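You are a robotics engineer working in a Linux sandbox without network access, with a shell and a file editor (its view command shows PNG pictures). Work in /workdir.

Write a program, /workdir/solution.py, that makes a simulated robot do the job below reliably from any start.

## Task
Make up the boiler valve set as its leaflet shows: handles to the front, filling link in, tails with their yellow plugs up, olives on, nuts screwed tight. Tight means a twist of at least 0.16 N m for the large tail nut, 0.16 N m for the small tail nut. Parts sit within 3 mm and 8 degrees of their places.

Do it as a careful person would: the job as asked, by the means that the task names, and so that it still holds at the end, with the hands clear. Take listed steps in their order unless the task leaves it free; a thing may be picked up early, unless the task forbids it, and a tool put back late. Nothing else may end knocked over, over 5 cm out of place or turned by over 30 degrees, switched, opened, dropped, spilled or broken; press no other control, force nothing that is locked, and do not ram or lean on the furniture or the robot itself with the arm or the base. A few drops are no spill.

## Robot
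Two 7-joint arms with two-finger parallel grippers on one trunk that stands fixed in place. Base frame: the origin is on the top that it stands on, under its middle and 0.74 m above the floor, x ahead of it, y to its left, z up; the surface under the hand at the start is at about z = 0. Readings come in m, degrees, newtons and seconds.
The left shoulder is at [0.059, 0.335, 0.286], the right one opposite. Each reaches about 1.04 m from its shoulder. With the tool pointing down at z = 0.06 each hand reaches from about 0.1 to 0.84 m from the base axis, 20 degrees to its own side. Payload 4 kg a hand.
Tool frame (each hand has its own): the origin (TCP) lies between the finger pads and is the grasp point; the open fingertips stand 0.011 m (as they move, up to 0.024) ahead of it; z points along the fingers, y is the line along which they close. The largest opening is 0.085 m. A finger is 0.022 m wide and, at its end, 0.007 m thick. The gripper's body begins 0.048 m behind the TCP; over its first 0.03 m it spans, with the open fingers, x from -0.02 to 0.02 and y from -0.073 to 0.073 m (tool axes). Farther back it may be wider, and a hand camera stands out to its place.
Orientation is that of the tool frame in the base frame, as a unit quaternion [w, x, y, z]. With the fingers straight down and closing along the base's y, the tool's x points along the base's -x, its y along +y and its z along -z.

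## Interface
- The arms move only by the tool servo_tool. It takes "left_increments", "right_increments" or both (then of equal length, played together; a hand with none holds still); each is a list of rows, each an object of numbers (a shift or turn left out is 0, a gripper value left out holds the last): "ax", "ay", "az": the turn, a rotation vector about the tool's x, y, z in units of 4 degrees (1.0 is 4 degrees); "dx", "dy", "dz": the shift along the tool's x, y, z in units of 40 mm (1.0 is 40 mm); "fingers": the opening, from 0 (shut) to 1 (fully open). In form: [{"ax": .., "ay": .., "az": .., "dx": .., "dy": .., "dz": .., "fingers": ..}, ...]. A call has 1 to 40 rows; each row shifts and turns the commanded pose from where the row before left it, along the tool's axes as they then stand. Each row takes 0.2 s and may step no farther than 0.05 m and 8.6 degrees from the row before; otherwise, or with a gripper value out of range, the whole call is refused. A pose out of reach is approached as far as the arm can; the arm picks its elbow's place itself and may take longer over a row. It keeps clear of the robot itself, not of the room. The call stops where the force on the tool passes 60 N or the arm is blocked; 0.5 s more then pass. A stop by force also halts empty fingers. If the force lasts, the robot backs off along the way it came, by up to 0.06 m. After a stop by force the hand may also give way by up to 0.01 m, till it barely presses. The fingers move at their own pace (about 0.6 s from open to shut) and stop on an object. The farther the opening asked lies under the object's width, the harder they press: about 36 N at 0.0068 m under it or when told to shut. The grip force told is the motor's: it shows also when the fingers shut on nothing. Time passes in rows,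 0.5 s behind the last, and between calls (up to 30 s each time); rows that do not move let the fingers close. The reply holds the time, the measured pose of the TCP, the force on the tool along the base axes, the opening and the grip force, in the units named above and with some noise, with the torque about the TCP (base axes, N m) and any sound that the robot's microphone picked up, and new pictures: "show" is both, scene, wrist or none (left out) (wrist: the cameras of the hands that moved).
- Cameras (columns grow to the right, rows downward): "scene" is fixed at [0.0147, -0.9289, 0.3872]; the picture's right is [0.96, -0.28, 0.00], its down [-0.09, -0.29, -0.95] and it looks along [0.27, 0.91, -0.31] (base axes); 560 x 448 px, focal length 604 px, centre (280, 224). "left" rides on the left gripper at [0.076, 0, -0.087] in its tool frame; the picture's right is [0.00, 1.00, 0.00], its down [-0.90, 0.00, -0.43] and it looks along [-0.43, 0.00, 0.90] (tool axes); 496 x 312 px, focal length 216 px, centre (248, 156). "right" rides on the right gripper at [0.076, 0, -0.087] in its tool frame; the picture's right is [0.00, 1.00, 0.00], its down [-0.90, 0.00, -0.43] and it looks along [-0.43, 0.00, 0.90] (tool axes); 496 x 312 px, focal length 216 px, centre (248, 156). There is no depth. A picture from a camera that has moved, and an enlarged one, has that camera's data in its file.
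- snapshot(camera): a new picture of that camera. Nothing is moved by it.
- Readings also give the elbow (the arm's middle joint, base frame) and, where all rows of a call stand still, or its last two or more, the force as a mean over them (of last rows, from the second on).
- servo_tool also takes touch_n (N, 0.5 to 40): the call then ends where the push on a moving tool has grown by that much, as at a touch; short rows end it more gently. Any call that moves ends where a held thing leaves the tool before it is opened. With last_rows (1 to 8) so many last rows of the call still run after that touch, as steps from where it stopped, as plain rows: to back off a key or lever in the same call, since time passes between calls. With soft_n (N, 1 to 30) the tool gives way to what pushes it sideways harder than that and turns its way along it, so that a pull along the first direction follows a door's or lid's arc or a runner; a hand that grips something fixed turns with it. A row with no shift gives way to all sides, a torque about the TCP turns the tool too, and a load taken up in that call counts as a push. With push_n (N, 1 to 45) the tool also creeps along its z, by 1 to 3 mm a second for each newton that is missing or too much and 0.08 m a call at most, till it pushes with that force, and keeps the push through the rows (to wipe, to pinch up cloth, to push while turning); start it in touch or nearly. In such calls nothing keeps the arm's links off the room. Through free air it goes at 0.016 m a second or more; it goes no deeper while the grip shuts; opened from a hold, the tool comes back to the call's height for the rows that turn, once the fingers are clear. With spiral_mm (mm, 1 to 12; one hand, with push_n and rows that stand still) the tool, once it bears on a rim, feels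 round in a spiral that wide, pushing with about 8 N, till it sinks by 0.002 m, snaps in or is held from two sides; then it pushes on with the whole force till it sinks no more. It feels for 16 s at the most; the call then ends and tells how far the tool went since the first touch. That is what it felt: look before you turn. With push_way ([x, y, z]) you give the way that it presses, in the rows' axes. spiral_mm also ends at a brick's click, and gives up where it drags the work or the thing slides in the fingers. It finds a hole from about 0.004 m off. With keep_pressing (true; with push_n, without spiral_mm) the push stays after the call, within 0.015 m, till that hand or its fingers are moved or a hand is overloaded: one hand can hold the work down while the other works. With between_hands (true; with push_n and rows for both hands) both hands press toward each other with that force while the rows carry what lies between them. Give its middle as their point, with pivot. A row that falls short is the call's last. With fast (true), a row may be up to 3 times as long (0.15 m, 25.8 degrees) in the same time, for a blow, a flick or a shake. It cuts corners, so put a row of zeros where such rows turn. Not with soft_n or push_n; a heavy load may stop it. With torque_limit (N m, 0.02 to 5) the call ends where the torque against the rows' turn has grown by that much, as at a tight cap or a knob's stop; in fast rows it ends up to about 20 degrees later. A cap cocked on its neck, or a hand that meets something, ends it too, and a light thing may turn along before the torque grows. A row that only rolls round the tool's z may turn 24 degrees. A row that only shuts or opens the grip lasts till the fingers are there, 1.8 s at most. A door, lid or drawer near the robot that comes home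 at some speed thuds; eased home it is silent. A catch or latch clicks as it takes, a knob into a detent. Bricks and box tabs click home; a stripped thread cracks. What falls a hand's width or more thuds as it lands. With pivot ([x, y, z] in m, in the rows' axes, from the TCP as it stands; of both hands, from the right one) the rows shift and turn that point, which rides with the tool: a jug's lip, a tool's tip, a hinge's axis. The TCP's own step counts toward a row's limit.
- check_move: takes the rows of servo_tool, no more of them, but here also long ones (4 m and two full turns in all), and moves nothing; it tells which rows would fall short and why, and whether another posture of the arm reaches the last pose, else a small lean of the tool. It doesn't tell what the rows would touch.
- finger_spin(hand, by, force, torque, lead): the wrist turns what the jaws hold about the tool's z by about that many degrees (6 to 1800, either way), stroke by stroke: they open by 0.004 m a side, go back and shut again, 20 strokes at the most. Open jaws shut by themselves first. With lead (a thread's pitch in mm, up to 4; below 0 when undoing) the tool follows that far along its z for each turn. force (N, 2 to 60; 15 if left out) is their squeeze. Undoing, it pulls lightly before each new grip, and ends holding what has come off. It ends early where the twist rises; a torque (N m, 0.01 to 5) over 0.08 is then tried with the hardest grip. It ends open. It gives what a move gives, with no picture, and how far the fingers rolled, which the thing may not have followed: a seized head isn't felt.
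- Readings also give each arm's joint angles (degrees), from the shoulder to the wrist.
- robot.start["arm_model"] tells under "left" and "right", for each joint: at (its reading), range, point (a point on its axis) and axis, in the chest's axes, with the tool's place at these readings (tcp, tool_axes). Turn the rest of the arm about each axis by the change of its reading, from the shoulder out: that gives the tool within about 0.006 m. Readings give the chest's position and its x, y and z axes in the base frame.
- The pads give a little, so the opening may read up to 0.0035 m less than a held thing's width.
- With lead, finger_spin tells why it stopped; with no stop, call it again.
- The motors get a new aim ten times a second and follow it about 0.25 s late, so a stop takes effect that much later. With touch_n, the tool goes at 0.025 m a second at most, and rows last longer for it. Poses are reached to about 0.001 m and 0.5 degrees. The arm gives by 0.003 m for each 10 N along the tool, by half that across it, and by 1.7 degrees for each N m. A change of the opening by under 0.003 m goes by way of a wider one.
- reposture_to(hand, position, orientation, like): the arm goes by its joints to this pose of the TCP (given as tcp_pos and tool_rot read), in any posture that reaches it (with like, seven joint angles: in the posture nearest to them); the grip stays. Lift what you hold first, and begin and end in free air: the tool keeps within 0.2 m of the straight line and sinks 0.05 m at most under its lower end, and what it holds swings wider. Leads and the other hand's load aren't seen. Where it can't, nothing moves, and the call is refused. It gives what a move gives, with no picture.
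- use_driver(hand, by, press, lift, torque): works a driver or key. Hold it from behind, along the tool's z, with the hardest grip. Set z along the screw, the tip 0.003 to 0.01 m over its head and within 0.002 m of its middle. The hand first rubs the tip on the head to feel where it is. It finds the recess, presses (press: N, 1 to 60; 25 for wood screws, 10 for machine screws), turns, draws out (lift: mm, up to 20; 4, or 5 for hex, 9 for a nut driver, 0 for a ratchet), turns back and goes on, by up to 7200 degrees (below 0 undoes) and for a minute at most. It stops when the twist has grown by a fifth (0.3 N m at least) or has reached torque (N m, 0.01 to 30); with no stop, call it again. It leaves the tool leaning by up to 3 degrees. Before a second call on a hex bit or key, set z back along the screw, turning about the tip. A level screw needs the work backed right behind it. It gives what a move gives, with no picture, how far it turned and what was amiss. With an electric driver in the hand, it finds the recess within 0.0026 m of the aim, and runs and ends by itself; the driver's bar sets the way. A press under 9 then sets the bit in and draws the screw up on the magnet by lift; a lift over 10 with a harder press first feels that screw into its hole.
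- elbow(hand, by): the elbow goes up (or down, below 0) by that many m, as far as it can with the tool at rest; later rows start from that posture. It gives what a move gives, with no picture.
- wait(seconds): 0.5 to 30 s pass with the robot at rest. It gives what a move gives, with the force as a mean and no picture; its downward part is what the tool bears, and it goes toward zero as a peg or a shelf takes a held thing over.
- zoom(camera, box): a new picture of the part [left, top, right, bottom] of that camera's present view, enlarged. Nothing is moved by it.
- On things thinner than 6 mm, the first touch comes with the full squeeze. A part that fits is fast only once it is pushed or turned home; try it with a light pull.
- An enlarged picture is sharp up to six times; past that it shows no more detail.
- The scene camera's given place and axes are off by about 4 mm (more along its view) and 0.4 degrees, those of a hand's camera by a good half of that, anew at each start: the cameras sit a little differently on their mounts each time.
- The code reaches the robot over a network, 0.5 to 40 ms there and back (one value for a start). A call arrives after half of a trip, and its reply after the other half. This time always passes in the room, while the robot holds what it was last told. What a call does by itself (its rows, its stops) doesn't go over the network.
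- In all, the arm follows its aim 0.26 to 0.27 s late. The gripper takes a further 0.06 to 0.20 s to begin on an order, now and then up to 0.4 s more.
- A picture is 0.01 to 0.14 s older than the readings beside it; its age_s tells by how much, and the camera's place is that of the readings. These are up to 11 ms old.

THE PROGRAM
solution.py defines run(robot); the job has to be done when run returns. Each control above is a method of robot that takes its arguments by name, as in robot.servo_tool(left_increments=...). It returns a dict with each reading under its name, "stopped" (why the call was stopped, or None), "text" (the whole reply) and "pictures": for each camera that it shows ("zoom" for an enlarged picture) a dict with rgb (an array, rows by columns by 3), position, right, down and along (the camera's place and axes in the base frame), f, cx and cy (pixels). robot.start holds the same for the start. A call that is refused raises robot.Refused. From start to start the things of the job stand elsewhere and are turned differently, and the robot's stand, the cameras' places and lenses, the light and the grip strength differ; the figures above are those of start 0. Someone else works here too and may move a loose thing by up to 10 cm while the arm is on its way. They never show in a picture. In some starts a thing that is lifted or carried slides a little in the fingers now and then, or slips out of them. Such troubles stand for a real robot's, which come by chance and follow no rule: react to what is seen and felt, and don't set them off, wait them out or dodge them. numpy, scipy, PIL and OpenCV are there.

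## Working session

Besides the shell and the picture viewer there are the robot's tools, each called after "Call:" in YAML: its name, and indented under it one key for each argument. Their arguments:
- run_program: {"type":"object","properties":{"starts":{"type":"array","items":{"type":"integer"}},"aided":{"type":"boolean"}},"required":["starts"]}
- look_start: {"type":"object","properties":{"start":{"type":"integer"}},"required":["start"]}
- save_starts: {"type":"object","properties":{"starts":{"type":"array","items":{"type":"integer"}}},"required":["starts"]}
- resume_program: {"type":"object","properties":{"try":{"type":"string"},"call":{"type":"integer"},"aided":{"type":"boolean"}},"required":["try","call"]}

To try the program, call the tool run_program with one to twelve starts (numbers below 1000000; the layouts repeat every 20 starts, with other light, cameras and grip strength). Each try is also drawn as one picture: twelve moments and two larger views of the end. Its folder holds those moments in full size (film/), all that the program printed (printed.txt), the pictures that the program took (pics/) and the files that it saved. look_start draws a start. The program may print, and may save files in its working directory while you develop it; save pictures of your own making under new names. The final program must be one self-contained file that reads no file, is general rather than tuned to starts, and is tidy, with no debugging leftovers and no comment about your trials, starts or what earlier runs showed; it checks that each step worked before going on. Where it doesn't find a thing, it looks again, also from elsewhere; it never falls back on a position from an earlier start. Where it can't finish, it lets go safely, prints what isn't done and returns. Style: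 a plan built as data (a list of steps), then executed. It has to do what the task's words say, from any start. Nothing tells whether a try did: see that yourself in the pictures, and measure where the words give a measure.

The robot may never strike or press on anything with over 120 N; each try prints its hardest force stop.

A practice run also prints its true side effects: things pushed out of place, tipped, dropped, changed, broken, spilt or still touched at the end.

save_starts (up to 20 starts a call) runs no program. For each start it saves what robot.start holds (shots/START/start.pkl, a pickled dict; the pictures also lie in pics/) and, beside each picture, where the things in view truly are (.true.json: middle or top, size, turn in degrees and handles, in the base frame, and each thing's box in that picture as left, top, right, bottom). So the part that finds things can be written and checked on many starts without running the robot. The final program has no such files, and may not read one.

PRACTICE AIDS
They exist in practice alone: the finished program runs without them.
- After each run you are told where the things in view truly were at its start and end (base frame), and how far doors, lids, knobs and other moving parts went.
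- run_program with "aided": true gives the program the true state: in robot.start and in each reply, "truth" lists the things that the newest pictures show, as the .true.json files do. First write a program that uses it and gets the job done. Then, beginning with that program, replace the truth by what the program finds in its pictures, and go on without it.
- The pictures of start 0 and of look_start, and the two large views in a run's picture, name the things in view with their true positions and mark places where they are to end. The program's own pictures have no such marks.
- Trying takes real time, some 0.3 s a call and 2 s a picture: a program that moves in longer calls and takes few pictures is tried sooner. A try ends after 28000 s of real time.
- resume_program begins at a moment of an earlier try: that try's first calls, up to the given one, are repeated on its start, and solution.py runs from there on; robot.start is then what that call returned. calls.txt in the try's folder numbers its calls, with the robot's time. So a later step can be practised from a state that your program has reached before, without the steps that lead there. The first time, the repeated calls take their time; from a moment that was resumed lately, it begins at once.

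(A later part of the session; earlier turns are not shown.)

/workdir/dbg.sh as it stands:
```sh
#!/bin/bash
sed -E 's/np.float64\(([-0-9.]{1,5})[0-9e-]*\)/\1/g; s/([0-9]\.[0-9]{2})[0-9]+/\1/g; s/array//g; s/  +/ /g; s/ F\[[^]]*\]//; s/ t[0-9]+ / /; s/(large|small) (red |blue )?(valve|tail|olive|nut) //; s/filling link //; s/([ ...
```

Call:
run_program:
  starts: [88,89,90,91,92,93,94,95,96,97,98,99]
  aided: true

```text
start 88: the program ran to its end; ended at 2107 s after 1561 calls; force stops 0; side effects: none; picture: runs/037_start88/film.png
truly, at the start (base frame, m): large red-handled valve middle [0.264, 0.413, 0.049], turned -74.0 degrees; large plugged copper tail middle [0.345, -0.393, 0.051], turned -102.0 degrees; large tail olive middle [0.194, -0.36, 0.028], turned -102.0 degrees; small red-handled valve middle [0.294, 0.302, 0.049], turned -74.0 degrees; small plugged copper tail middle [0.384, -0.211, 0.051], turned -102.0 degrees; small tail olive middle [0.233, -0.178, 0.029], turned -102.0 degrees; small blue-handled valve middle [0.394, 0.33, 0.049], turned -74.0 degrees; small plugged copper tail middle [0.371, -0.271, 0.051], turned -102.0 degrees; small tail olive middle [0.22, -0.239, 0.029], turned -102.0 degrees; large blue-handled valve middle [0.362, 0.44, 0.049], turned -74.0 degrees; large plugged copper tail middle [0.358, -0.332, 0.051], turned -102.0 degrees; large tail olive middle [0.207, -0.3, 0.028], turned -102.0 degrees; filling link middle [0.203, 0.334, 0.029], turned -74.0 degrees; large tail nut middle [0.267, -0.376, 0.026], turned -102.0 degrees; small tail nut middle [0.306, -0.194, 0.026], turned -102.0 degrees; small tail nut middle [0.281, -0.254, 0.026], turned -27.0 degrees
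truly, at the end (base frame, m): large red-handled valve middle [0.28, 0.129, 0.06], turned -92.0 degrees; large plugged copper tail middle [0.285, -0.068, 0.135], turned -102.0 degrees; large tail olive middle [0.285, -0.069, 0.107], turned -101.0 degrees; small red-handled valve middle [0.28, 0.063, 0.06], turned -90.0 degrees; small plugged copper tail middle [0.286, 0.063, 0.135], turned -103.0 degrees; small blue-handled valve middle [0.293, -0.003, 0.06], turned -88.0 degrees; small plugged copper tail middle [0.285, -0.004, 0.135], turned 33.0 degrees; large blue-handled valve middle [0.292, -0.069, 0.06], turned -92.0 degrees; large plugged copper tail middle [0.285, 0.129, 0.135], turned -103.0 degrees; filling link middle [0.318, -0.036, 0.092], turned -91.0 degrees; large tail nut middle [0.268, -0.376, 0.026], turned -102.0 degrees; small tail nut middle [0.306, -0.194, 0.026], turned -102.0 degrees; small tail nut middle [0.281, -0.254, 0.026], turned -27.0 degrees; large tail nut middle [0.281, -0.315, 0.026], turned -102.0 degrees; valve set leaflet middle [0.576, 0.023, 0.133], turned -89.0 degrees; blue t-shirt middle [0.47, -0.645, 0.03], its own corners (two of the hem, then the upper outer ends) [[0.555, -0.786, 0.006], [0.545, -0.62, 0.014], [0.503, -0.746, 0.061], [0.543, -0.728, 0.011]], the middle of its top edge [0.577, -0.487, 0.022], 18% lying open
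EXC 1561 Enough()
floL@204+125/t117/r2 floL@335+117/t85/r2 stpX@605+214/t97/r2 stoL@825+43/t0/r0 stpL@872+54/t0/r0 looL@1174+238/t43/r1 lopL@1416+39/t180/r0 lopL@1459+45/t180/r0 swap:nut calls 1561 real 2206 cpu 174

start 89: the program ran to its end; ended at 2000 s after 1551 calls; force stops 0; side effects: none; picture: runs/037_start89/film.png
truly, at the start (base frame, m): large red-handled valve middle [0.334, 0.285, 0.049], turned -93.0 degrees; large plugged copper tail middle [0.369, -0.484, 0.051], turned -99.0 degrees; large tail olive middle [0.216, -0.46, 0.028], turned -99.0 degrees; small red-handled valve middle [0.327, 0.17, 0.049], turned -93.0 degrees; small plugged copper tail middle [0.398, -0.3, 0.051], turned -99.0 degrees; small tail olive middle [0.245, -0.276, 0.029], turned -99.0 degrees; small blue-handled valve middle [0.43, 0.164, 0.049], turned -93.0 degrees; small plugged copper tail middle [0.388, -0.362, 0.051], turned -99.0 degrees; small tail olive middle [0.235, -0.338, 0.029], turned -99.0 degrees; large blue-handled valve middle [0.436, 0.279, 0.049], turned -93.0 degrees; large plugged copper tail middle [0.379, -0.423, 0.051], turned -99.0 degrees; large tail olive middle [0.226, -0.399, 0.028], turned -99.0 degrees; filling link middle [0.251, 0.23, 0.029], turned -93.0 degrees; large tail nut middle [0.29, -0.472, 0.026], turned -99.0 degrees; small tail nut middle [0.319, -0.288, 0.026], turned -99.0 degrees; small tail nut middle [0.309, -0.349, 0.026], turned -99.0 degrees
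truly, at the end (base frame, m): large red-handled valve middle [0.33, 0.028, 0.06], turned -90.0 degrees; large plugged copper tail middle [0.335, 0.028, 0.135], turned -98.0 degrees; small red-handled valve middle [0.33, -0.037, 0.06], turned -90.0 degrees; small plugged copper tail middle [0.335, -0.037, 0.135], turned -97.0 degrees; small tail olive middle [0.246, -0.276, 0.029], turned -99.0 degrees; small blue-handled valve middle [0.344, -0.103, 0.06], turned -90.0 degrees; small plugged copper tail middle [0.336, -0.103, 0.135], turned -99.0 degrees; small tail olive middle [0.335, -0.037, 0.107], turned -95.0 degrees; large blue-handled valve middle [0.343, -0.168, 0.06], turned -90.0 degrees; large plugged copper tail middle [0.335, -0.168, 0.135], turned 35.0 degrees; large tail olive middle [0.335, 0.028, 0.107], turned -97.0 degrees; filling link middle [0.369, -0.135, 0.092], turned -90.0 degrees; large tail nut middle [0.29, -0.471, 0.026], turned -99.0 degrees; small tail nut middle [0.32, -0.288, 0.026], turned -99.0 degrees; small tail nut middle [0.31, -0.349, 0.026], turned -99.0 degrees; large tail nut middle [0.3, -0.41, 0.026], turned -99.0 degrees
EXC 1551 Enough()
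shove swap:valve swap:tail ltoX@1073+17/t-/r0 ltoL@1096+159/t90/r2 ltpL@1259+45/t0/r0 ltpL@1308+110/t90/r2 calls 1551 real 2256 cpu 242

start 90: the program ran to its end; ended at 2071 s after 1562 calls; force stops 0; side effects: none; picture: runs/037_start90/film.png
truly, at the start (base frame, m): large red-handled valve middle [0.288, 0.328, 0.049], turned -84.0 degrees; large plugged copper tail middle [0.345, -0.442, 0.051], turned -87.0 degrees; large tail olive middle [0.191, -0.449, 0.028], turned -87.0 degrees; small red-handled valve middle [0.301, 0.214, 0.049], turned -84.0 degrees; small plugged copper tail middle [0.337, -0.256, 0.051], turned -87.0 degrees; small blue-handled valve middle [0.403, 0.225, 0.049], turned -84.0 degrees; small plugged copper tail middle [0.34, -0.318, 0.051], turned -87.0 degrees; small tail olive middle [0.185, -0.325, 0.029], turned -87.0 degrees; large blue-handled valve middle [0.39, 0.34, 0.049], turned -84.0 degrees; large plugged copper tail middle [0.343, -0.38, 0.051], turned -87.0 degrees; large tail olive middle [0.188, -0.387, 0.028], turned -87.0 degrees; filling link middle [0.215, 0.26, 0.029], turned -84.0 degrees; large tail nut middle [0.265, -0.446, 0.026], turned -87.0 degrees; small tail nut middle [0.257, -0.26, 0.026], turned -87.0 degrees; small tail nut middle [0.26, -0.322, 0.026], turned -87.0 degrees; large tail nut middle [0.263, -0.384, 0.026], turned -87.0 degrees
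truly, at the end (base frame, m): large red-handled valve middle [0.28, 0.078, 0.06], turned -90.0 degrees; large plugged copper tail middle [0.285, 0.078, 0.135], turned -86.0 degrees; small red-handled valve middle [0.28, 0.013, 0.06], turned -90.0 degrees; small plugged copper tail middle [0.285, 0.013, 0.135], turned -89.0 degrees; small tail olive middle [0.505, -0.4, 0.009], turned 157.0 degrees; small blue-handled valve middle [0.293, -0.053, 0.06], turned -90.0 degrees; small plugged copper tail middle [0.285, -0.053, 0.135], turned -89.0 degrees; large blue-handled valve middle [0.292, -0.12, 0.06], turned -90.0 degrees; large plugged copper tail middle [0.285, -0.12, 0.135], turned -87.0 degrees; filling link middle [0.501, -0.402, 0.009], turned -17.0 degrees; large tail nut middle [0.266, -0.447, 0.026], turned -87.0 degrees; small tail nut middle [0.257, -0.271, 0.026], turned -90.0 degrees; small tail nut middle [0.261, -0.323, 0.026], turned -87.0 degrees; large tail nut middle [0.264, -0.384, 0.026], turned -87.0 degrees; blue t-shirt middle [0.47, -0.695, 0.03], its own corners (two of the hem, then the upper outer ends) [[0.555, -0.836, 0.006], [0.545, -0.67, 0.014], [0.503, -0.796, 0.061], [0.543, -0.778, 0.011]], the middle of its top edge [0.577, -0.537, 0.022], 18% lying open; wash crate middle [0.455, -0.83, 0.025], turned -90.0 degrees
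EXC 1562 Enough()
floX@212+428/t85/r1!CAP DEAD:link shove sooL@952+141/t0/r0 sopL@1097+80/t0/r0 sopL@1181+79/t0/r0 sooL@1266+296/t55/r3? calls 1562 real 2302 cpu 254

start 91: the program ran to its end; ended at 2119 s after 1563 calls; force stops 0; side effects: none; picture: runs/037_start91/film.png
truly, at the start (base frame, m): large red-handled valve middle [0.282, 0.428, 0.049], turned -88.0 degrees; large plugged copper tail middle [0.351, -0.347, 0.051], turned -95.0 degrees; large tail olive middle [0.196, -0.332, 0.028], turned -95.0 degrees; small red-handled valve middle [0.286, 0.313, 0.049], turned -88.0 degrees; small plugged copper tail middle [0.368, -0.161, 0.051], turned -95.0 degrees; small blue-handled valve middle [0.389, 0.316, 0.049], turned -88.0 degrees; small plugged copper tail middle [0.362, -0.223, 0.051], turned -95.0 degrees; large blue-handled valve middle [0.384, 0.431, 0.049], turned -88.0 degrees; large plugged copper tail middle [0.356, -0.285, 0.051], turned -95.0 degrees; large tail olive middle [0.202, -0.27, 0.028], turned -95.0 degrees; filling link middle [0.204, 0.365, 0.029], turned -88.0 degrees; large tail nut middle [0.271, -0.339, 0.026], turned -95.0 degrees; small tail nut middle [0.288, -0.154, 0.026], turned -95.0 degrees; small tail nut middle [0.3, -0.225, 0.026], turned 135.0 degrees; large tail nut middle [0.277, -0.277, 0.026], turned -95.0 degrees; valve set leaflet middle [0.559, 0.103, 0.133], turned -89.0 degrees
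truly, at the end (base frame, m): large red-handled valve middle [0.28, 0.179, 0.06], turned -90.0 degrees; large plugged copper tail middle [0.351, -0.347, 0.051], turned -95.0 degrees; large tail olive middle [0.196, -0.332, 0.028], turned -95.0 degrees; small red-handled valve middle [0.28, 0.113, 0.06], turned -91.0 degrees; small plugged copper tail middle [0.368, -0.161, 0.051], turned -95.0 degrees; small tail olive middle [0.213, -0.147, 0.029], turned -95.0 degrees; small blue-handled valve middle [0.294, 0.046, 0.06], turned -90.0 degrees; small plugged copper tail middle [0.362, -0.223, 0.051], turned -95.0 degrees; small tail olive middle [0.208, -0.209, 0.029], turned -95.0 degrees; large blue-handled valve middle [0.293, -0.018, 0.06], turned -90.0 degrees; large plugged copper tail middle [0.356, -0.285, 0.051], turned -95.0 degrees; large tail olive middle [0.202, -0.27, 0.028], turned -95.0 degrees; filling link middle [0.204, 0.365, 0.029], turned -88.0 degrees; large tail nut middle [0.271, -0.339, 0.026], turned -95.0 degrees; small tail nut middle [0.288, -0.154, 0.026], turned -95.0 degrees; small tail nut middle [0.3, -0.225, 0.026], turned 135.0 degrees
EXC 1563 Enough()
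sbvpL@165+186/t103/r3 sbvpL@355+47/t0/r0 sbvoX@408+354/t61/r2 calls 1563 real 2311 cpu 300

start 92: the program ran to its end; ended at 2085 s after 1552 calls; force stops 0; side effects: none; picture: runs/037_start92/film.png
truly, at the start (base frame, m): large red-handled valve middle [0.384, 0.347, 0.049], turned -89.0 degrees; large plugged copper tail middle [0.395, -0.489, 0.051], turned -88.0 degrees; large tail olive middle [0.24, -0.495, 0.028], turned -88.0 degrees; small red-handled valve middle [0.386, 0.232, 0.049], turned -89.0 degrees; small plugged copper tail middle [0.388, -0.303, 0.051], turned -88.0 degrees; small tail olive middle [0.233, -0.309, 0.029], turned -88.0 degrees; small blue-handled valve middle [0.489, 0.234, 0.049], turned -89.0 degrees; small plugged copper tail middle [0.39, -0.365, 0.051], turned -88.0 degrees; small tail olive middle [0.235, -0.371, 0.029], turned -88.0 degrees; large blue-handled valve middle [0.487, 0.349, 0.049], turned -89.0 degrees; large plugged copper tail middle [0.392, -0.427, 0.051], turned -88.0 degrees; large tail olive middle [0.237, -0.433, 0.028], turned -88.0 degrees; filling link middle [0.305, 0.286, 0.029], turned -89.0 degrees; large tail nut middle [0.3, -0.51, 0.026], turned -1.0 degrees; small tail nut middle [0.289, -0.315, 0.026], turned -143.0 degrees; small tail nut middle [0.31, -0.368, 0.026], turned -88.0 degrees
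truly, at the end (base frame, m): large red-handled valve middle [0.33, 0.028, 0.06], turned -89.0 degrees; large plugged copper tail middle [0.335, 0.028, 0.135], turned -88.0 degrees; large tail olive middle [0.24, -0.495, 0.028], turned -88.0 degrees; small red-handled valve middle [0.33, -0.036, 0.06], turned -90.0 degrees; small plugged copper tail middle [0.335, -0.102, 0.135], turned -90.0 degrees; small tail olive middle [0.233, -0.309, 0.029], turned -88.0 degrees; small blue-handled valve middle [0.343, -0.102, 0.06], turned -89.0 degrees; small plugged copper tail middle [0.477, -0.016, 0.008], turned -162.0 degrees; small tail olive middle [0.235, -0.371, 0.029], turned -88.0 degrees; large blue-handled valve middle [0.342, -0.168, 0.06], turned -88.0 degrees; large plugged copper tail middle [0.335, -0.168, 0.135], turned -87.0 degrees; large tail olive middle [0.237, -0.433, 0.028], turned -88.0 degrees; filling link middle [0.368, -0.135, 0.092], turned -89.0 degrees; large tail nut middle [0.3, -0.51, 0.026], turned -1.0 degrees; small tail nut middle [0.289, -0.315, 0.026], turned -143.0 degrees; small tail nut middle [0.31, -0.368, 0.026], turned -88.0 degrees
EXC 1552 Enough()
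shove flpL@210+20/t-/r0 floL@236+123/t85/r2 swap:tail stoX@1046+55/t-/r0 stpX@1400+43/t0/r0 stoX@1449+103/t90/r0? calls 1552 real 2280 cpu 285

start 93: the program ran to its end; ended at 2126 s after 1563 calls; force stops 0; side effects: none; picture: runs/037_start93/film.png
truly, at the start (base frame, m): large red-handled valve middle [0.324, 0.381, 0.049], turned -80.0 degrees; large plugged copper tail middle [0.437, -0.423, 0.051], turned -95.0 degrees; small red-handled valve middle [0.344, 0.267, 0.049], turned -80.0 degrees; small plugged copper tail middle [0.453, -0.237, 0.051], turned -95.0 degrees; small tail olive middle [0.299, -0.224, 0.029], turned -95.0 degrees; small blue-handled valve middle [0.445, 0.285, 0.049], turned -80.0 degrees; small plugged copper tail middle [0.448, -0.299, 0.051], turned -95.0 degrees; small tail olive middle [0.293, -0.285, 0.029], turned -95.0 degrees; large blue-handled valve middle [0.425, 0.398, 0.049], turned -80.0 degrees; large plugged copper tail middle [0.442, -0.361, 0.051], turned -95.0 degrees; large tail olive middle [0.288, -0.347, 0.028], turned -95.0 degrees; filling link middle [0.255, 0.308, 0.029], turned -80.0 degrees; large tail nut middle [0.357, -0.416, 0.026], turned -95.0 degrees; small tail nut middle [0.374, -0.23, 0.026], turned -95.0 degrees; small tail nut middle [0.368, -0.292, 0.026], turned -95.0 degrees; large tail nut middle [0.363, -0.354, 0.026], turned -95.0 degrees
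truly, at the end (base frame, m): large red-handled valve middle [0.33, 0.078, 0.06], turned -90.0 degrees; large plugged copper tail middle [0.335, 0.078, 0.135], turned -95.0 degrees; small red-handled valve middle [0.33, 0.012, 0.06], turned -90.0 degrees; small plugged copper tail middle [0.336, -0.054, 0.135], turned -95.0 degrees; small blue-handled valve middle [0.344, -0.054, 0.06], turned -90.0 degrees; small plugged copper tail middle [0.335, 0.012, 0.135], turned -96.0 degrees; small tail olive middle [0.336, -0.053, 0.107], turned -90.0 degrees; large blue-handled valve middle [0.342, -0.119, 0.06], turned -91.0 degrees; large plugged copper tail middle [0.687, -0.274, 0.011], turned 77.0 degrees; large tail olive middle [0.288, -0.348, 0.028], turned -95.0 degrees; filling link middle [0.368, -0.087, 0.092], turned -91.0 degrees; large tail nut middle [0.358, -0.416, 0.026], turned -95.0 degrees; small tail nut middle [0.664, -0.345, 0.009], turned 21.0 degrees; small tail nut middle [0.335, 0.012, 0.111], turned -30.0 degrees; large tail nut middle [0.335, 0.078, 0.111], turned -30.0 degrees; blue t-shirt middle [0.52, -0.695, 0.03], its own corners (two of the hem, then the upper outer ends) [[0.605, -0.836, 0.006], [0.595, -0.67, 0.014], [0.553, -0.796, 0.061], [0.593, -0.778, 0.011]], the middle of its top edge [0.627, -0.537, 0.022], 18% lying open
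EXC 1563 Enough()
shove ltpX@363+372/t90/r3 ltoL@741+432/t90/r1!CAP DEAD:tail snpX@1383+157/t0/r1 snoL@1546+17/t0/r0? calls 1563 real 2421 cpu 256

start 94: the program ran to its end; ended at 2105 s after 1559 calls; force stops 0; side effects: none; picture: runs/037_start94/film.png
truly, at the start (base frame, m): large red-handled valve middle [0.333, 0.252, 0.049], turned -88.0 degrees; large plugged copper tail middle [0.387, -0.544, 0.051], turned -89.0 degrees; large tail olive middle [0.232, -0.548, 0.028], turned -89.0 degrees; small red-handled valve middle [0.337, 0.137, 0.049], turned -88.0 degrees; small plugged copper tail middle [0.382, -0.358, 0.051], turned -89.0 degrees; small tail olive middle [0.227, -0.362, 0.029], turned -89.0 degrees; small blue-handled valve middle [0.44, 0.14, 0.049], turned -88.0 degrees; small plugged copper tail middle [0.384, -0.42, 0.051], turned -89.0 degrees; small tail olive middle [0.229, -0.424, 0.029], turned -89.0 degrees; large blue-handled valve middle [0.435, 0.255, 0.049], turned -88.0 degrees; large plugged copper tail middle [0.385, -0.482, 0.051], turned -89.0 degrees; large tail olive middle [0.23, -0.486, 0.028], turned -89.0 degrees; filling link middle [0.255, 0.189, 0.029], turned -88.0 degrees; large tail nut middle [0.307, -0.546, 0.026], turned -89.0 degrees; small tail nut middle [0.302, -0.36, 0.026], turned -89.0 degrees; small tail nut middle [0.304, -0.422, 0.026], turned -89.0 degrees
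truly, at the end (base frame, m): large red-handled valve middle [0.33, -0.021, 0.06], turned -90.0 degrees; large plugged copper tail middle [0.335, -0.021, 0.135], turned -89.0 degrees; large tail olive middle [0.232, -0.548, 0.028], turned -89.0 degrees; small red-handled valve middle [0.33, -0.086, 0.06], turned -90.0 degrees; small plugged copper tail middle [0.334, -0.152, 0.135], turned -89.0 degrees; small tail olive middle [0.227, -0.362, 0.029], turned -89.0 degrees; small blue-handled valve middle [0.343, -0.152, 0.06], turned -90.0 degrees; small plugged copper tail middle [0.335, -0.086, 0.135], turned -87.0 degrees; large blue-handled valve middle [0.343, -0.219, 0.06], turned -90.0 degrees; large plugged copper tail middle [0.335, -0.219, 0.135], turned -90.0 degrees; large tail olive middle [0.23, -0.486, 0.028], turned -89.0 degrees; filling link middle [0.552, -0.499, 0.009], turned -71.0 degrees; large tail nut middle [0.307, -0.546, 0.026], turned -89.0 degrees; small tail nut middle [0.267, -0.37, 0.026], turned -106.0 degrees; small tail nut middle [0.304, -0.422, 0.026], turned -89.0 degrees; large tail nut middle [0.289, -0.479, 0.026], turned 2.0 degrees
EXC 1559 Enough()
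swap:valve floX@682+432/t85/r1!CAP DEAD:link swap:olive calls 1559 real 2243 cpu 293

start 95: the program ran to its end; ended at 2229 s after 1551 calls; force stops 0; side effects: vs back olive is still touched; picture: runs/037_start95/film.png
truly, at the start (base frame, m): large red-handled valve middle [0.336, 0.315, 0.049], turned -87.0 degrees; large plugged copper tail middle [0.38, -0.482, 0.051], turned -99.0 degrees; large tail olive middle [0.227, -0.458, 0.028], turned -99.0 degrees; small red-handled valve middle [0.342, 0.2, 0.049], turned -87.0 degrees; small plugged copper tail middle [0.41, -0.299, 0.051], turned -99.0 degrees; small tail olive middle [0.257, -0.274, 0.029], turned -99.0 degrees; small blue-handled valve middle [0.446, 0.206, 0.049], turned -87.0 degrees; small plugged copper tail middle [0.4, -0.36, 0.051], turned -99.0 degrees; small tail olive middle [0.247, -0.335, 0.029], turned -99.0 degrees; large blue-handled valve middle [0.438, 0.321, 0.049], turned -87.0 degrees; large plugged copper tail middle [0.39, -0.421, 0.051], turned -99.0 degrees; large tail olive middle [0.237, -0.396, 0.028], turned -99.0 degrees; filling link middle [0.26, 0.251, 0.029], turned -87.0 degrees; large tail nut middle [0.301, -0.469, 0.026], turned -99.0 degrees; small tail nut middle [0.314, -0.297, 0.026], turned 149.0 degrees; small tail nut middle [0.321, -0.347, 0.026], turned -99.0 degrees
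truly, at the end (base frame, m): large red-handled valve middle [0.33, 0.029, 0.06], turned -90.0 degrees; large plugged copper tail middle [0.335, 0.03, 0.135], turned -95.0 degrees; large tail olive middle [0.335, -0.17, 0.107], turned -91.0 degrees; small red-handled valve middle [0.33, -0.038, 0.06], turned -90.0 degrees; small plugged copper tail middle [0.336, -0.038, 0.135], turned -99.0 degrees; small tail olive middle [0.336, -0.103, 0.107], turned -96.0 degrees; small blue-handled valve middle [0.344, -0.104, 0.06], turned -90.0 degrees; small plugged copper tail middle [0.336, -0.104, 0.135], turned -138.0 degrees; small tail olive middle [0.336, -0.038, 0.107], turned -97.0 degrees; large blue-handled valve middle [0.343, -0.169, 0.06], turned -89.0 degrees; large plugged copper tail middle [0.335, -0.17, 0.135], turned -102.0 degrees; large tail olive middle [0.335, 0.03, 0.107], turned -90.0 degrees; filling link middle [0.368, -0.136, 0.092], turned -90.0 degrees; large tail nut middle [0.301, -0.469, 0.026], turned -99.0 degrees; small tail nut middle [0.313, -0.298, 0.026], turned 149.0 degrees; small tail nut middle [0.321, -0.347, 0.026], turned -99.0 degrees
EXC 1551 Enough()
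srvpL@160+23/t-/r0 srvpX@187+134/t99/r2 srvoL@327+110/t96/r2 flpX@487+167/t114/r2 flpX@658+121/t85/r2 shove stpX@948+21/t-/r0 stoX@975+229/t90/r2 looX@1379+150/t0/r3 calls 1551 real 2369 cpu 180

start 96: the program ran to its end; ended at 2102 s after 1562 calls; force stops 1, the hardest at 60 N; side effects: vs link was dropped, not set down; vs back tail was dropped, not set down; picture: runs/037_start96/film.png
truly, at the start (base frame, m): large red-handled valve middle [0.349, 0.324, 0.049], turned -98.0 degrees; large plugged copper tail middle [0.359, -0.491, 0.051], turned -96.0 degrees; small red-handled valve middle [0.333, 0.21, 0.049], turned -98.0 degrees; small plugged copper tail middle [0.38, -0.306, 0.051], turned -96.0 degrees; small blue-handled valve middle [0.435, 0.196, 0.049], turned -98.0 degrees; small plugged copper tail middle [0.373, -0.368, 0.051], turned -96.0 degrees; large blue-handled valve middle [0.45, 0.31, 0.049], turned -98.0 degrees; large plugged copper tail middle [0.366, -0.43, 0.051], turned -96.0 degrees; filling link middle [0.261, 0.275, 0.029], turned -98.0 degrees; large tail nut middle [0.284, -0.5, 0.026], turned -43.0 degrees; small tail nut middle [0.3, -0.297, 0.026], turned -96.0 degrees; small tail nut middle [0.293, -0.359, 0.026], turned -96.0 degrees; large tail nut middle [0.301, -0.423, 0.026], turned -134.0 degrees; valve jig middle [0.335, -0.07, 0.028], turned -90.0 degrees; valve set leaflet middle [0.589, -0.146, 0.133], turned -84.0 degrees; valve board middle [0.355, 0.262, 0.009], turned -98.0 degrees
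truly, at the end (base frame, m): large red-handled valve middle [0.33, 0.03, 0.06], turned -90.0 degrees; large plugged copper tail middle [0.336, 0.03, 0.135], turned -97.0 degrees; large tail olive middle [0.324, -0.192, 0.108], turned -88.0 degrees; small red-handled valve middle [0.329, -0.038, 0.06], turned -90.0 degrees; small plugged copper tail middle [0.334, -0.038, 0.135], turned -95.0 degrees; small blue-handled valve middle [0.343, -0.104, 0.06], turned -92.0 degrees; small plugged copper tail middle [0.335, -0.104, 0.135], turned -100.0 degrees; large blue-handled valve middle [0.34, -0.174, 0.067], turned -84.0 degrees; large plugged copper tail middle [0.318, -0.203, 0.134], turned -96.0 degrees; filling link middle [0.352, -0.136, 0.089], turned -98.0 degrees; large tail nut middle [0.335, 0.03, 0.111], turned 90.0 degrees; small tail nut middle [0.335, -0.103, 0.111], turned -30.0 degrees; small tail nut middle [0.335, -0.038, 0.111], turned 30.0 degrees; large tail nut middle [0.554, -0.45, 0.009], turned -120.0 degrees; valve jig middle [0.335, -0.07, 0.028], turned -90.0 degrees; valve set leaflet middle [0.589, -0.146, 0.133], turned -84.0 degrees
EXC 1562 Enough()
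flpL@209+23/t-/r0 flpL@236+23/t-/r0 ltpX@411+23/t-/r0 ltoX@440+72/t53/r1 ltoL@518+119/t0/r0 sopL@809+226/t0/r0 sooL@1041+113/t0/r0 sopL@1158+183/t0/r0 calls 1562 real 2354 cpu 219

start 97: the program ran to its end; ended at 2087 s after 1551 calls; force stops 0; side effects: vs flow nut is still touched; vs back tail is still touched; picture: runs/037_start97/film.png
truly, at the start (base frame, m): large red-handled valve middle [0.285, 0.379, 0.049], turned -83.0 degrees; large tail olive middle [0.179, -0.416, 0.028], turned -98.0 degrees; small red-handled valve middle [0.299, 0.265, 0.049], turned -83.0 degrees; small plugged copper tail middle [0.358, -0.253, 0.051], turned -98.0 degrees; small tail olive middle [0.204, -0.232, 0.029], turned -98.0 degrees; small blue-handled valve middle [0.402, 0.278, 0.049], turned -83.0 degrees; small plugged copper tail middle [0.349, -0.315, 0.051], turned -98.0 degrees; small tail olive middle [0.196, -0.293, 0.029], turned -98.0 degrees; large blue-handled valve middle [0.387, 0.392, 0.049], turned -83.0 degrees; large plugged copper tail middle [0.341, -0.376, 0.051], turned -98.0 degrees; large tail olive middle [0.187, -0.355, 0.028], turned -98.0 degrees; filling link middle [0.213, 0.309, 0.029], turned -83.0 degrees; large tail nut middle [0.253, -0.426, 0.026], turned -98.0 degrees; small tail nut middle [0.279, -0.242, 0.026], turned -98.0 degrees; small tail nut middle [0.27, -0.304, 0.026], turned -98.0 degrees; large tail nut middle [0.262, -0.365, 0.026], turned -98.0 degrees
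truly, at the end (base frame, m): large red-handled valve middle [0.28, 0.08, 0.06], turned -90.0 degrees; large plugged copper tail middle [0.285, -0.119, 0.135], turned -97.0 degrees; small red-handled valve middle [0.28, 0.012, 0.06], turned -90.0 degrees; small plugged copper tail middle [0.285, 0.012, 0.135], turned -99.0 degrees; small blue-handled valve middle [0.293, -0.053, 0.06], turned -90.0 degrees; small plugged copper tail middle [0.285, -0.053, 0.135], turned -98.0 degrees; large blue-handled valve middle [0.292, -0.119, 0.06], turned -88.0 degrees; large plugged copper tail middle [0.285, 0.081, 0.135], turned 3.0 degrees; large tail olive middle [0.285, 0.08, 0.107], turned -93.0 degrees; filling link middle [0.318, -0.086, 0.092], turned -90.0 degrees; large tail nut middle [0.285, 0.081, 0.117], turned 89.0 degrees; small tail nut middle [0.285, 0.012, 0.111], turned -31.0 degrees; small tail nut middle [0.285, -0.053, 0.111], turned -32.0 degrees; large tail nut middle [0.285, -0.119, 0.111], turned 29.0 degrees; valve jig middle [0.285, -0.02, 0.028], turned -90.0 degrees; valve board middle [0.307, 0.321, 0.009], turned -83.0 degrees
EXC 1551 Enough()
shove ltpL@340+175/t103/r2 ltpL@519+127/t90/r2 ltpL@650+45/t0/r0 ltoX@701+112/t78/r2 sopL@1037+161/t28/r1 sopL@1202+48/t0/r0 lnpX@1393+97/t16/r1 lnpL@1494+39/t0/r0 calls 1551 real 2338 cpu 146

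start 98: the program ran to its end; ended at 2202 s after 1557 calls; force stops 0; side effects: vs flow nut is still touched; picture: runs/037_start98/film.png
truly, at the start (base frame, m): large red-handled valve middle [0.345, 0.429, 0.049], turned -87.0 degrees; large plugged copper tail middle [0.425, -0.339, 0.051], turned -83.0 degrees; small red-handled valve middle [0.352, 0.314, 0.049], turned -87.0 degrees; small plugged copper tail middle [0.403, -0.155, 0.051], turned -83.0 degrees; small tail olive middle [0.249, -0.173, 0.029], turned -83.0 degrees; small blue-handled valve middle [0.455, 0.32, 0.049], turned -87.0 degrees; small plugged copper tail middle [0.411, -0.216, 0.051], turned -83.0 degrees; small tail olive middle [0.257, -0.235, 0.029], turned -83.0 degrees; large blue-handled valve middle [0.447, 0.435, 0.049], turned -87.0 degrees; large plugged copper tail middle [0.418, -0.278, 0.051], turned -83.0 degrees; large tail olive middle [0.264, -0.296, 0.028], turned -83.0 degrees; filling link middle [0.269, 0.364, 0.029], turned -87.0 degrees; large tail nut middle [0.346, -0.349, 0.026], turned -83.0 degrees; small tail nut middle [0.324, -0.164, 0.026], turned -83.0 degrees; small tail nut middle [0.331, -0.226, 0.026], turned -83.0 degrees; large tail nut middle [0.339, -0.287, 0.026], turned -83.0 degrees
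truly, at the end (base frame, m): large red-handled valve middle [0.33, 0.179, 0.06], turned -90.0 degrees; large plugged copper tail middle [0.335, 0.178, 0.135], turned -83.0 degrees; small red-handled valve middle [0.33, 0.113, 0.06], turned -90.0 degrees; small plugged copper tail middle [0.335, 0.113, 0.135], turned -83.0 degrees; small blue-handled valve middle [0.343, 0.047, 0.06], turned -90.0 degrees; small plugged copper tail middle [0.335, 0.047, 0.135], turned -84.0 degrees; large blue-handled valve middle [0.342, -0.018, 0.06], turned -90.0 degrees; large plugged copper tail middle [0.335, -0.018, 0.135], turned -85.0 degrees; large tail olive middle [0.335, -0.018, 0.107], turned -89.0 degrees; filling link middle [0.212, 0.369, 0.023], turned -91.0 degrees; large tail nut middle [0.545, -0.295, 0.016], turned -62.0 degrees; small tail nut middle [0.335, 0.047, 0.111], turned -30.0 degrees; small tail nut middle [0.335, 0.113, 0.111], turned -30.0 degrees; large tail nut middle [0.335, 0.179, 0.111], turned -31.0 degrees; tail board middle [0.334, -0.256, 0.016], turned -83.0 degrees; blue t-shirt middle [0.52, -0.595, 0.03], its own corners (two of the hem, then the upper outer ends) [[0.605, -0.736, 0.006], [0.595, -0.57, 0.014], [0.553, -0.696, 0.061], [0.593, -0.678, 0.011]], the middle of its top edge [0.627, -0.437, 0.022], 18% lying open
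EXC 1556 Enough()
floL@198+422/t180/r6!CAP DEAD:link shove sooL@933+183/t0/r0 sopX@1120+39/t180/r0 sopL@1163+37/t0/r0 sooX@1206+66/t0/r0 lnoL@1408+148/t180/r2? calls 1556 real 2380 cpu 208

start 99: the program ran to its end; ended at 2096 s after 1556 calls; force stops 0; side effects: vs cold tail is still touched; picture: runs/037_start99/film.png
truly, at the start (base frame, m): large red-handled valve middle [0.298, 0.355, 0.049], turned -96.0 degrees; large plugged copper tail middle [0.337, -0.439, 0.051], turned -93.0 degrees; large tail olive middle [0.182, -0.431, 0.028], turned -93.0 degrees; small red-handled valve middle [0.286, 0.24, 0.049], turned -96.0 degrees; small plugged copper tail middle [0.346, -0.253, 0.051], turned -93.0 degrees; small tail olive middle [0.191, -0.246, 0.029], turned -93.0 degrees; small blue-handled valve middle [0.389, 0.23, 0.049], turned -96.0 degrees; small plugged copper tail middle [0.343, -0.315, 0.051], turned -93.0 degrees; small tail olive middle [0.188, -0.307, 0.029], turned -93.0 degrees; large blue-handled valve middle [0.4, 0.344, 0.049], turned -96.0 degrees; large plugged copper tail middle [0.34, -0.377, 0.051], turned -93.0 degrees; large tail olive middle [0.185, -0.369, 0.028], turned -93.0 degrees; filling link middle [0.212, 0.303, 0.029], turned -96.0 degrees; large tail nut middle [0.257, -0.435, 0.026], turned -93.0 degrees; small tail nut middle [0.266, -0.249, 0.026], turned -93.0 degrees; small tail nut middle [0.263, -0.311, 0.026], turned -93.0 degrees
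truly, at the end (base frame, m): large red-handled valve middle [0.28, 0.078, 0.06], turned -90.0 degrees; large tail olive middle [0.182, -0.431, 0.028], turned -93.0 degrees; small red-handled valve middle [0.28, 0.012, 0.06], turned -90.0 degrees; small plugged copper tail middle [0.286, 0.012, 0.135], turned -93.0 degrees; small tail olive middle [0.191, -0.246, 0.029], turned -93.0 degrees; small blue-handled valve middle [0.294, -0.053, 0.06], turned -90.0 degrees; small plugged copper tail middle [0.504, -0.4, 0.046], turned -21.0 degrees; small tail olive middle [0.188, -0.307, 0.029], turned -93.0 degrees; large blue-handled valve middle [0.293, -0.119, 0.06], turned -90.0 degrees; large plugged copper tail middle [0.286, -0.119, 0.135], turned -93.0 degrees; large tail olive middle [0.185, -0.369, 0.028], turned -93.0 degrees; filling link middle [0.21, 0.3, 0.04], turned -93.0 degrees; large tail nut middle [0.257, -0.435, 0.026], turned -93.0 degrees; small tail nut middle [0.266, -0.249, 0.026], turned -93.0 degrees; small tail nut middle [0.263, -0.311, 0.026], turned -93.0 degrees; large tail nut middle [0.26, -0.373, 0.026], turned -93.0 degrees
EXC 1556 Enough()
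lbvpL@154+259/t117/r5 lbvpL@417+44/t0/r0 lbvpL@465+198/t97/r4 flpL@772+428/t0/r0!CAP DEAD:link stoL@1338+218/t106/r3? calls 1556 real 2260 cpu 240
```

```bash
cd /workdir; cat d2.sh; cat lg.sh; ls runs/037_start96; for n in 91; do ./d2.sh 037_start$n 400 1563 170 | cut -c1-190 | head -120; done
```

```text
#!/bin/bash
# d2.sh run from to [w]: compact debug lines between call numbers
./dbg.sh $1 400 | awk -v a=$2 -v b=$3 '/^#/{n=substr($1,2)+0} /^DROP/{n=$2+0} n>=a&&n<=b' | grep -v "at place [0-9]:" | grep -v -E "^#[0-9]+ (carry|slide|hover|lower) " | sed -E 's/^ +truth/ T/; s/\. ([0-9-])/ \1/g; s/([0-9])\.[0-9]+ /\1 /g; s/ w[0-9]+ \(\[[^]]*\], \[/ [/' | awk '{if($1=="T"){if($0!=last)printf " %s",$0; last=$0} else printf "\n%s",$0}' | cut -c1-${4:-200}
#!/bin/bash
# lg.sh run from to
sed -n "${2},${3}p" runs/$1/log.txt | sed -E "s/ q\[[^]]*\]//; s/'hand': '[a-z]*', //; s/'position'.*'like': \[[^]]*\]//; s/servo_ //; s/; the commanded pose now.*got//; s/stopped in row/STOP/" | cut -c1-${4:-190}
calls.txt
dbg.txt
film
film.png
log.txt
pics
printed.txt
solution.py
v

DROP 408 sbvoX [288 116 256]
#408 trouble w0 dropped
#414 seated w43 
#429 strays [([241, 89, 4.23], 129, 0.43), ([272, 59, 110], 18, 0.42), ([265, -50, 16], 109, 0.4)]  T [[477, 33, 23], 61)]
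#444 examined w84 
#459 examined w84 
#474 examined w84 
#489 strays []
#504 strays []
#531 strays [([272, 66, 108], 22, 0.44), ([243, 6 , 11], 110, 0.43), ([263, -51, 28], 102, 0.39)]
#546 examined w84 
#561 examined w84 
#576 examined w84 
#591 strays []
#606 strays []
#621 strays []
#636 strays []
#651 strays []
#666 strays [([504, 7.08, 41], 70, 0.53), ([507, 25, 24], 169, 0.47), ([500, 45, 42], 148, 0.41)]
#681 examined w84 ([506, 11, 49], 62, 0.6)
#688 rescue w45 ([470, 48, 40], -46, 28, 0)
#695 gripped w33 err[-31 28 26] yaw-161 tilt62
#700 set down w31 (90, -121, [1.09, -1.02, 26])
#717 strays [([484, 392, 11], 97, 0.61)]  T [[498, 434, 15], 95)]
#732 examined w85 ([483, 392, 12], 96, 0.64)
#733 rescue w37 ([484, 393, 29], 60, 46, 0)
#740 gripped w22 err[17 52 29] yaw164 tilt92
#746 sag w19 (-34, 11, 0.68) err[ -4 -17 6.8] yaw88 tilt36  T [[492, 421, 69], 36)]
#748 set down w19 (-16, 75, [-0.63, -1 , -2 ])
#755 confirm w43 ([504, 440, 87], ([0.51, 0.44, 0.09], 175.4))  T [[498, 441, 44], 0)]
#759 gripped w22 err[ 0 -0 0. ] yaw85 tilt0
#765 target w22 ([285, 47, 50], -0.06, 0.59) err[0 0 0.5] yaw-90 tilt0
#778 down w22 1.19
#783 seated w43 ([-0.64, -0.52, 0. ], 0.83)
#800 trouble w84 the filling link is not to be seen standing on its board
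#833 strays [([203, 365, 43], 5, 0.54)]  T [[204, 365, 29], 0)]
#848 strays []
#859 strays [([204, 365, 43], 6, 0.59)]
#874 strays []
#889 strays []
#904 strays [([577, 206, 13], 152, 0.33), ([429, 272, 14], 158, 0.31)]
#919 examined w85 
#934 examined w85 
#945 strays []
#960 strays []
#975 strays []
#990 strays []
#1001 strays []
#1016 strays []
#1031 strays []
#1044 strays [([319, 54, 25], 158, 0.37)]
#1059 examined w85 
#1070 strays []
#1083 strays [([527, -47, 46], 151, 0.37)]
#1083 trouble w85 the filling link is not to be seen
#1102 strays [([173, -200, 25], 136, 0.31)]
#1113 examined w85 
#1128 strays []
#1139 strays []
#1154 strays []
#1169 strays [([320, 53, 59], 170, 0.31), ([319, -13, 63], 22, 0.31)]
#1184 strays [([527, -52, 51], 11, 0.41), ([319, 54, 19], 146, 0.34)]
#1199 examined w85 
#1210 strays []
#1223 strays [([534, -70, 58], 36, 0.34), ([667, 33, 54], 11, 0.31)]
#1238 strays []
#1253 strays []
#1264 strays []
#1279 strays []
#1292 strays [([283, 116, 33], 156, 0.32)]
#1303 strays [([569, 270, 39], 163, 0.33)]
#1314 examined w85 
#1325 strays []
#1336 strays []
#1336 trouble w85 the filling link is not to be seen
#1369 strays [([203, 365, 43], 1, 0.55), ([172, 398, 26], 138, 0.31)]
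#1380 examined w85 
#1395 strays []
#1406 strays [([204, 364, 43], 4, 0.59)]
#1421 strays []
#1436 strays []
#1451 strays [([575, 207, 19], 156, 0.3)]
#1466 examined w85 
#1477 strays []
#1492 strays []
#1507 strays []
#1522 strays []
#1533 strays []
#1548 strays []
#1563 strays [([304, -12, 59], 100, 0.31), ([320, -10, 59], 172, 0.31)]
Traceback (most recent call last):
 File "/workdir/stress.py", line 67, in run
 try: main.run(robot)
 ~~~~~~~~^^^^^^^
 File "/workdir/main.py", line 1752, in run
 if step in left_to_do and job.carry_out(step, *manner):
 ~~~~~~~~~~~~~^^^^^^^^^^^^^^^
 File "/workdir/stress.py", line 54, in carry_out
 try: ok=out(self,step,thorough,other); passes[step]=passes.get(step,0)+1
 ~~~^^^^^^^^^^^^^^^^^^^^^^^^^^
 File "/workdir/main.py", line 1721, in carry_out
 self.attempt(arm, step, thorough)
 ~~~~~~~~~~~~^^^^^^^^^^^^^^^^^^^^^
 File "/workdir/main.py", line 1703, in attempt
 self.pick(arm, part, *self.find(arm, part, thorough))
 ~~~~~~~~~^^^^^^^^^^^^^^^^^^^^^
 File "/workdir/main.py", line 1230, in find
 for seen, examined in self.likely(arm, part, thorough):
 ~~~~~~~~~~~^^^^^^^^^^^^^^^^^^^^^
 File "/workdir/main.py", line 1293, in <genexpr>
 return ((seen, True) for point in points for seen in self.strays(arm, part, point))
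 ~~~~~~~~~~~^^^^^^^^^^^^^^^^^^
 File "/workdir/main.py", line 1347, in strays
 self.debug("strays", arm, part, None, (point * 1000, [(s.top * 1000, round(s.tilt), round(s.score, 2)) for s in found])
 ~~~~~~~~~~^^^^^^^^^^^^^^^^^^^^^^^^^^^^^^^^^^^^^^^^^^^^^^^^^^^^^^^^^^^^^^^^^^^^^^^^^^^^^^^^^^^^^^^^^^^^^^^^^^^^^^^^^^^^^^
 File "/workdir/stress.py", line 24, in debug
 if robot.n>LIMIT: raise Enough()
 ^^^^^^^^^^^^^^
stress.Enough
```

```bash
cd /workdir; sed -n 205,292p parts/60_job.py; grep -n "783\b" -A22 runs/037_start91/log.txt | head -30 | cut -c1-170
```

```text
            for seen, examined in self.likely(arm, part, thorough):
                failures = len(self.failures(seen.top))
                if seen.tilt < 10 and failures < (4 if examined else 2):
                    found = failures < 2 and self.look_closely(arm, part, seen) or examined and (seen.top, seen.yaw)
                    grip = found and self.usual_grip(arm, part, *found, seen.ground)
                    if grip and not grip.trespass(seen.ground):
                        return *found, grip
                if examined and failures < 6 and self.rescue(arm, part, seen):
                    break
            else:
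                raise Missing(f"the {part.name} is not to be seen" + " standing on its board" * (not thorough))
        raise Trouble(f"the {part.name} does not stand up")

    def failures(self, top):
        return [grip for place, grip in self.failed if np.linalg.norm(place - top) < 0.01]

    def best_grip(self, options, top, least_room, ground=None):
        """Of grips with their costs, the cheapest that has room and is unlike those that have failed at this place.
        Gives its whole cost too; the grip is None if there is none."""
        best, failures = (1000, None), self.failures(top)
        for cost, grip in sorted(options, key=lambda option: option[0]):
            cost += sum(70 * np.exp(-(grip.unlike(other) / 0.018) ** 2) for other in failures)
            cost += 20 * grip.trespass(ground) / MM if cost < best[0] else 0
            if cost < best[0] and (room := self.room(grip.place, grip.axes, grip.opening)) > least_room:
                best = min(best, (cost + 6 * max(0, 6 - room / MM), grip), key=lambda option: option[0])
        return best

    def usual_grip(self, arm, part, place, yaw, ground=None):
        """The best grip from above in which an upright part can be fitted; None if none has reach and room."""
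        outward = arm.outward(place)
        first, step, wish = {"valve": (outward + np.clip(wrap(yaw - outward), -165, 165), 360, 0), "link": (yaw + 90, 180, 90),
                             "nut": (yaw, 60, outward)}.get(part.family, (0, 30, 0))
        floor = SUPPORTS[-1] if abs(place[2] - part.waiting) < MM else place[2] - part.length
        options = []
        for facing in first + np.arange(0, 360, step):
            pitch = arm.least_pitch(place, facing, 20 if part.family == "nut" else 34)
            if pitch is not None:
                axes = down(facing, pitch)
                grip = grip_at(place + (axes[:, 2] - UP) * part.cover / 2, axes, floor, part.width)
                options.append((abs(wrap(facing - wish)) / 4 + abs(pitch) / 2, grip))
        return self.best_grip(options, place, -0.004, ground)[1]

    def look_closely(self, arm, part, seen):
        grip = self.usual_grip(arm, part, seen.top, seen.yaw if part is LINK else 0)
        if grip is None:
            return None
        place, opening = seen.top - grip.axes @ LOOK_POINT, part.width + 0.02
        room = self.room(place, grip.axes, opening)
        if room < 0:
            return None
        arm.cross(place if room > 0.015 else at_height(place, CROSSING), grip.axes, opening)
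        if room <= 0.015 and arm.move(place, step=0.01, touch_n=6):
            arm.move(at_height(arm.aim[0], CROSSING), step=0.02)
            return None
        view = arm.close_up(seen.top, 0.045 if part.family in ("valve", "link") else 0.03)
        found = recognise(view, part, seen.top, seen.yaw, 0.008)
        self.debug("confirm", arm, part, None, (seen.top * 1000, found))
        return found

    def likely(self, arm, part, thorough):
        """Sightings of such a part, and whether each was examined: where one was stood or fell, on its board, there once
        more, and then ever farther afield. Unless the search is thorough, it keeps to the board and falls at the jig."""
        def around(points):
            return ((seen, True) for point in points for seen in self.strays(arm, part, point))

        way = 1 if part.family in ("valve", "link") else -1
        falls = [point for point in self.falls[part] if thorough or abs(point[1] - self.jig.middle[1]) < 0.15]
        surveys = 0 if thorough and way != arm.way else 2
        board = ((seen, False) for _ in range(surveys) for seen in self.surveyed(arm, part, way))
        afield = [self.origin + (x, y * arm.way, 0) for y in (0.3, 0.08, 0.5, -0.14) for x in (0, 0.17, -0.18, 0.31) if thorough]
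        afield.sort(key=lambda point: min((apart(point, fall) for fall in falls), default=0))
        stood = [(self.stood.pop(part), False)] if part in self.stood else []
        return chain(stood, around(falls[:3]), board, around(afield))

    def surveyed(self, arm, part, way):
        """Where such a part may stand on the board on this side. Pictures in which none was found are not kept."""
        if way not in self.surveys:
            self.surveys[way] = [self.picture_from(arm, x, y * way) for x, y in LOOKOUTS]
            self.taken = []
        for seen in candidates(part, self.surveys[way], np.array([0.33, 0.33 * way, part.waiting]), (0.22, 0.3)):
            if self.is_loose(part, seen.top) and all(apart(seen.top, gone) > 0.008 for gone in self.taken):
                yield seen
        self.surveys.pop(way, None)

    def note_fall(self, part, point):
        self.falls[part] = [point] + [fall for fall in self.falls[part] if apart(fall, point) > 0.05]
        self.surveys = {}

612:#612 783.7 servo_ l n1  p[255.0, 520.1, 289.9] q[0.001, 0.992, -0.001, 0.129] F[0.3, 0.9, -0.1] T[0.01, -0.03, 0.01] w84.9 g0.0 J[-50, -10, 7, 121, -13, 62, 63]  
613-#613 785.7 repost l n0 {'hand': 'left', 'position': [0.16, 0.3802521802779131, 0.29], 'orientation': [0.0, 0.9914448613738104, 0.0, 0.13052619222005157], 'like': [-24
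614-#614 786.7 servo_ l n2  p[160.3, 380.4, 290.5] q[0.001, 0.991, 0.001, 0.131] F[0.1, -0.2, 0.2] T[-0.01, 0.04, 0.01] w84.9 g0.2 J[-66, -38, 1, 133, -14, 79, 69]  
615-#615 787.4 servo_ l n1  p[160.3, 380.4, 290.4] q[0.001, 0.991, 0.001, 0.131] F[0.6, -0.6, -0.9] T[0.0, 0.03, -0.01] w84.9 g0.0 J[-66, -38, 1, 133, -14, 79, 69]  
616-#616 zoom {'camera': 'left', 'box': [113, 0, 383, 169]}
617-#617 788.2 servo_ l n1  p[160.4, 380.4, 290.4] q[0.001, 0.991, 0.001, 0.131] F[-0.3, -0.5, 0.8] T[0.0, 0.01, 0.0] w84.9 g0.1 J[-66, -38, 1, 133, -14, 79, 69]  
618-#618 794.4 repost l n0 {'hand': 'left', 'position': [0.2548726647248074, 0.24025218027791306, 0.29], 'orientation': [0.0, 0.9914448613738104, 0.0, 0.13052619222005157
619-#619 795.4 servo_ l n2  p[255.6, 239.8, 290.2] q[0.001, 0.992, 0.0, 0.13] F[0.1, -0.3, -0.6] T[-0.01, 0.01, -0.02] w84.9 g0.1 J[33, -22, -3, 128, 8, 62, -38]  
620-#620 796.1 servo_ l n1  p[255.5, 239.8, 290.2] q[0.001, 0.992, 0.0, 0.13] F[-0.2, -0.9, 0.2] T[0.03, 0.01, -0.02] w84.9 g0.1 J[33, -22, -3, 128, 8, 62, -38]  
621-#621 zoom {'camera': 'left', 'box': [35, 47, 292, 208]}
622-#622 797.0 servo_ l n1  p[255.5, 239.8, 290.2] q[0.001, 0.992, 0.0, 0.13] F[1.1, 0.5, -0.5] T[0.0, -0.04, -0.01] w84.9 g0.0 J[33, -22, -3, 128, 8, 62, -38]  
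623-#623 803.1 repost l n0 {'hand': 'left', 'position': [0.42487266472480745, 0.7202521802779132, 0.29], 'orientation': [0.0, 0.9840604648338356, 0.0, 0.17783419679863446
624-#624 804.1 servo_ l n2  p[425.1, 720.2, 290.1] q[-0.001, 0.984, 0.001, 0.179] F[-0.8, -0.9, -0.3] T[0.03, 0.01, 0.01] w84.9 g0.0 J[-47, 23, 15, 84, -26, 64, 70]  
625-#625 804.8 servo_ l n1  p[424.0, 720.3, 291.1] q[-0.001, 0.984, 0.001, 0.179] F[0.2, -0.3, -0.6] T[-0.02, 0.01, 0.0] w84.9 g0.1 J[-47, 23, 15, 84, -26, 65, 70]  
626-#626 zoom {'camera': 'left', 'box': [206, 63, 455, 221]}
627-#627 805.7 servo_ l n1  p[424.0, 720.2, 290.9] q[-0.001, 0.984, 0.001, 0.178] F[-0.8, 0.2, 0.1] T[0.01, -0.01, 0.0] w84.9 g0.1 J[-47, 23, 15, 84, -26, 65, 70]  
628-#628 807.7 repost l n0 {'hand': 'left', 'position': [0.2748726647248075, 0.5802521802779131, 0.29], 'orientation': [0.0, 0.9914448613738104, 0.0, 0.13052619222005157]
629-#629 808.7 servo_ l n2  p[275.1, 580.2, 289.3] q[0.001, 0.992, -0.003, 0.129] F[0.1, 0.4, -0.6] T[0.0, -0.02, -0.01] w84.9 g0.0 J[-45, -1, 16, 113, -14, 62, 68]  
630-#630 809.4 servo_ l n1  p[275.1, 580.3, 289.3] q[0.001, 0.992, -0.003, 0.129] F[0.4, 0.0, -0.4] T[0.01, 0.02, 0.04] w84.9 g0.0 J[-45, -1, 16, 113, -14, 62, 68]  
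631-#631 zoom {'camera': 'left', 'box': [97, 0, 397, 189]}
632-#632 810.3 servo_ l n1  p[275.1, 580.3, 289.3] q[0.001, 0.992, -0.003, 0.129] F[0.0, -0.4, -0.1] T[0.02, 0.01, -0.02] w84.9 g0.0 J[-45, -1, 16, 113, -14, 62, 68]  
633-#633 813.0 repost l n0 {'hand': 'left', 'position': [0.42487266472480745, 0.44025218027791313, 0.29], 'orientation': [0.0, 0.9840604648338356, 0.0, 0.1778341967986344
634-#634 813.9 servo_ l n2  p[424.7, 440.8, 289.8] q[0.0, 0.984, 0.001, 0.18] F[-0.9, -0.4, 0.0] T[-0.01, 0.0, 0.03] w84.9 g0.0 J[-26, -1, -3, 115, -11, 47, 30]  
--
783:#783 zoom {'camera': 'left', 'box': [146, 54, 352, 184]}
784-#784 1035.7 servo_ l n4  p[255.5, 46.5, 261.3] q[0.003, 1.0, -0.001, 0.001] F[0.2, 0.0, -0.1] T[0.01, -0.04, 0.02] w43.1 g0.0 J[24, 11, -37, 106, 7, 65, -63]  
785-#785 1041.5 repost l n0 {'hand': 'left', 'position': [0.4, 0.55, 0.32], 'orientation': [0.0, 1.0, 0.0, 0.0], 'like': [-32.281989713467816, 10, 0, 110, 0, 60, 32.28198
786-#786 1042.4 servo_ l n2  p[399.5, 549.6, 320.6] q[-0.003, 1.0, -0.001, -0.001] F[-0.4, 0.1, 1.2] T[0.0, 0.01, 0.03] w43.1 g0.1 J[-17, 13, 21, 89, -4, 78, 38]  
787-#787 1043.2 servo_ r n1  p[400.5, -549.1, 320.1] q[-0.001, 1.0, -0.001, -0.001] F[-0.7, 0.6, -1.0] T[0.01, 0.01, -0.02] w42.3 g0.1 J[-17, 14, 20, 89, -5, 78, 38]  
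788-#788 1048.9 repost r n0 {'hand': 'right', 'position': [0.31129979132228597, 0.1803414443983557, 0.28956294098460333], 'orientation': [0.0, 0.9914448613738104, 0.0, 0.
```

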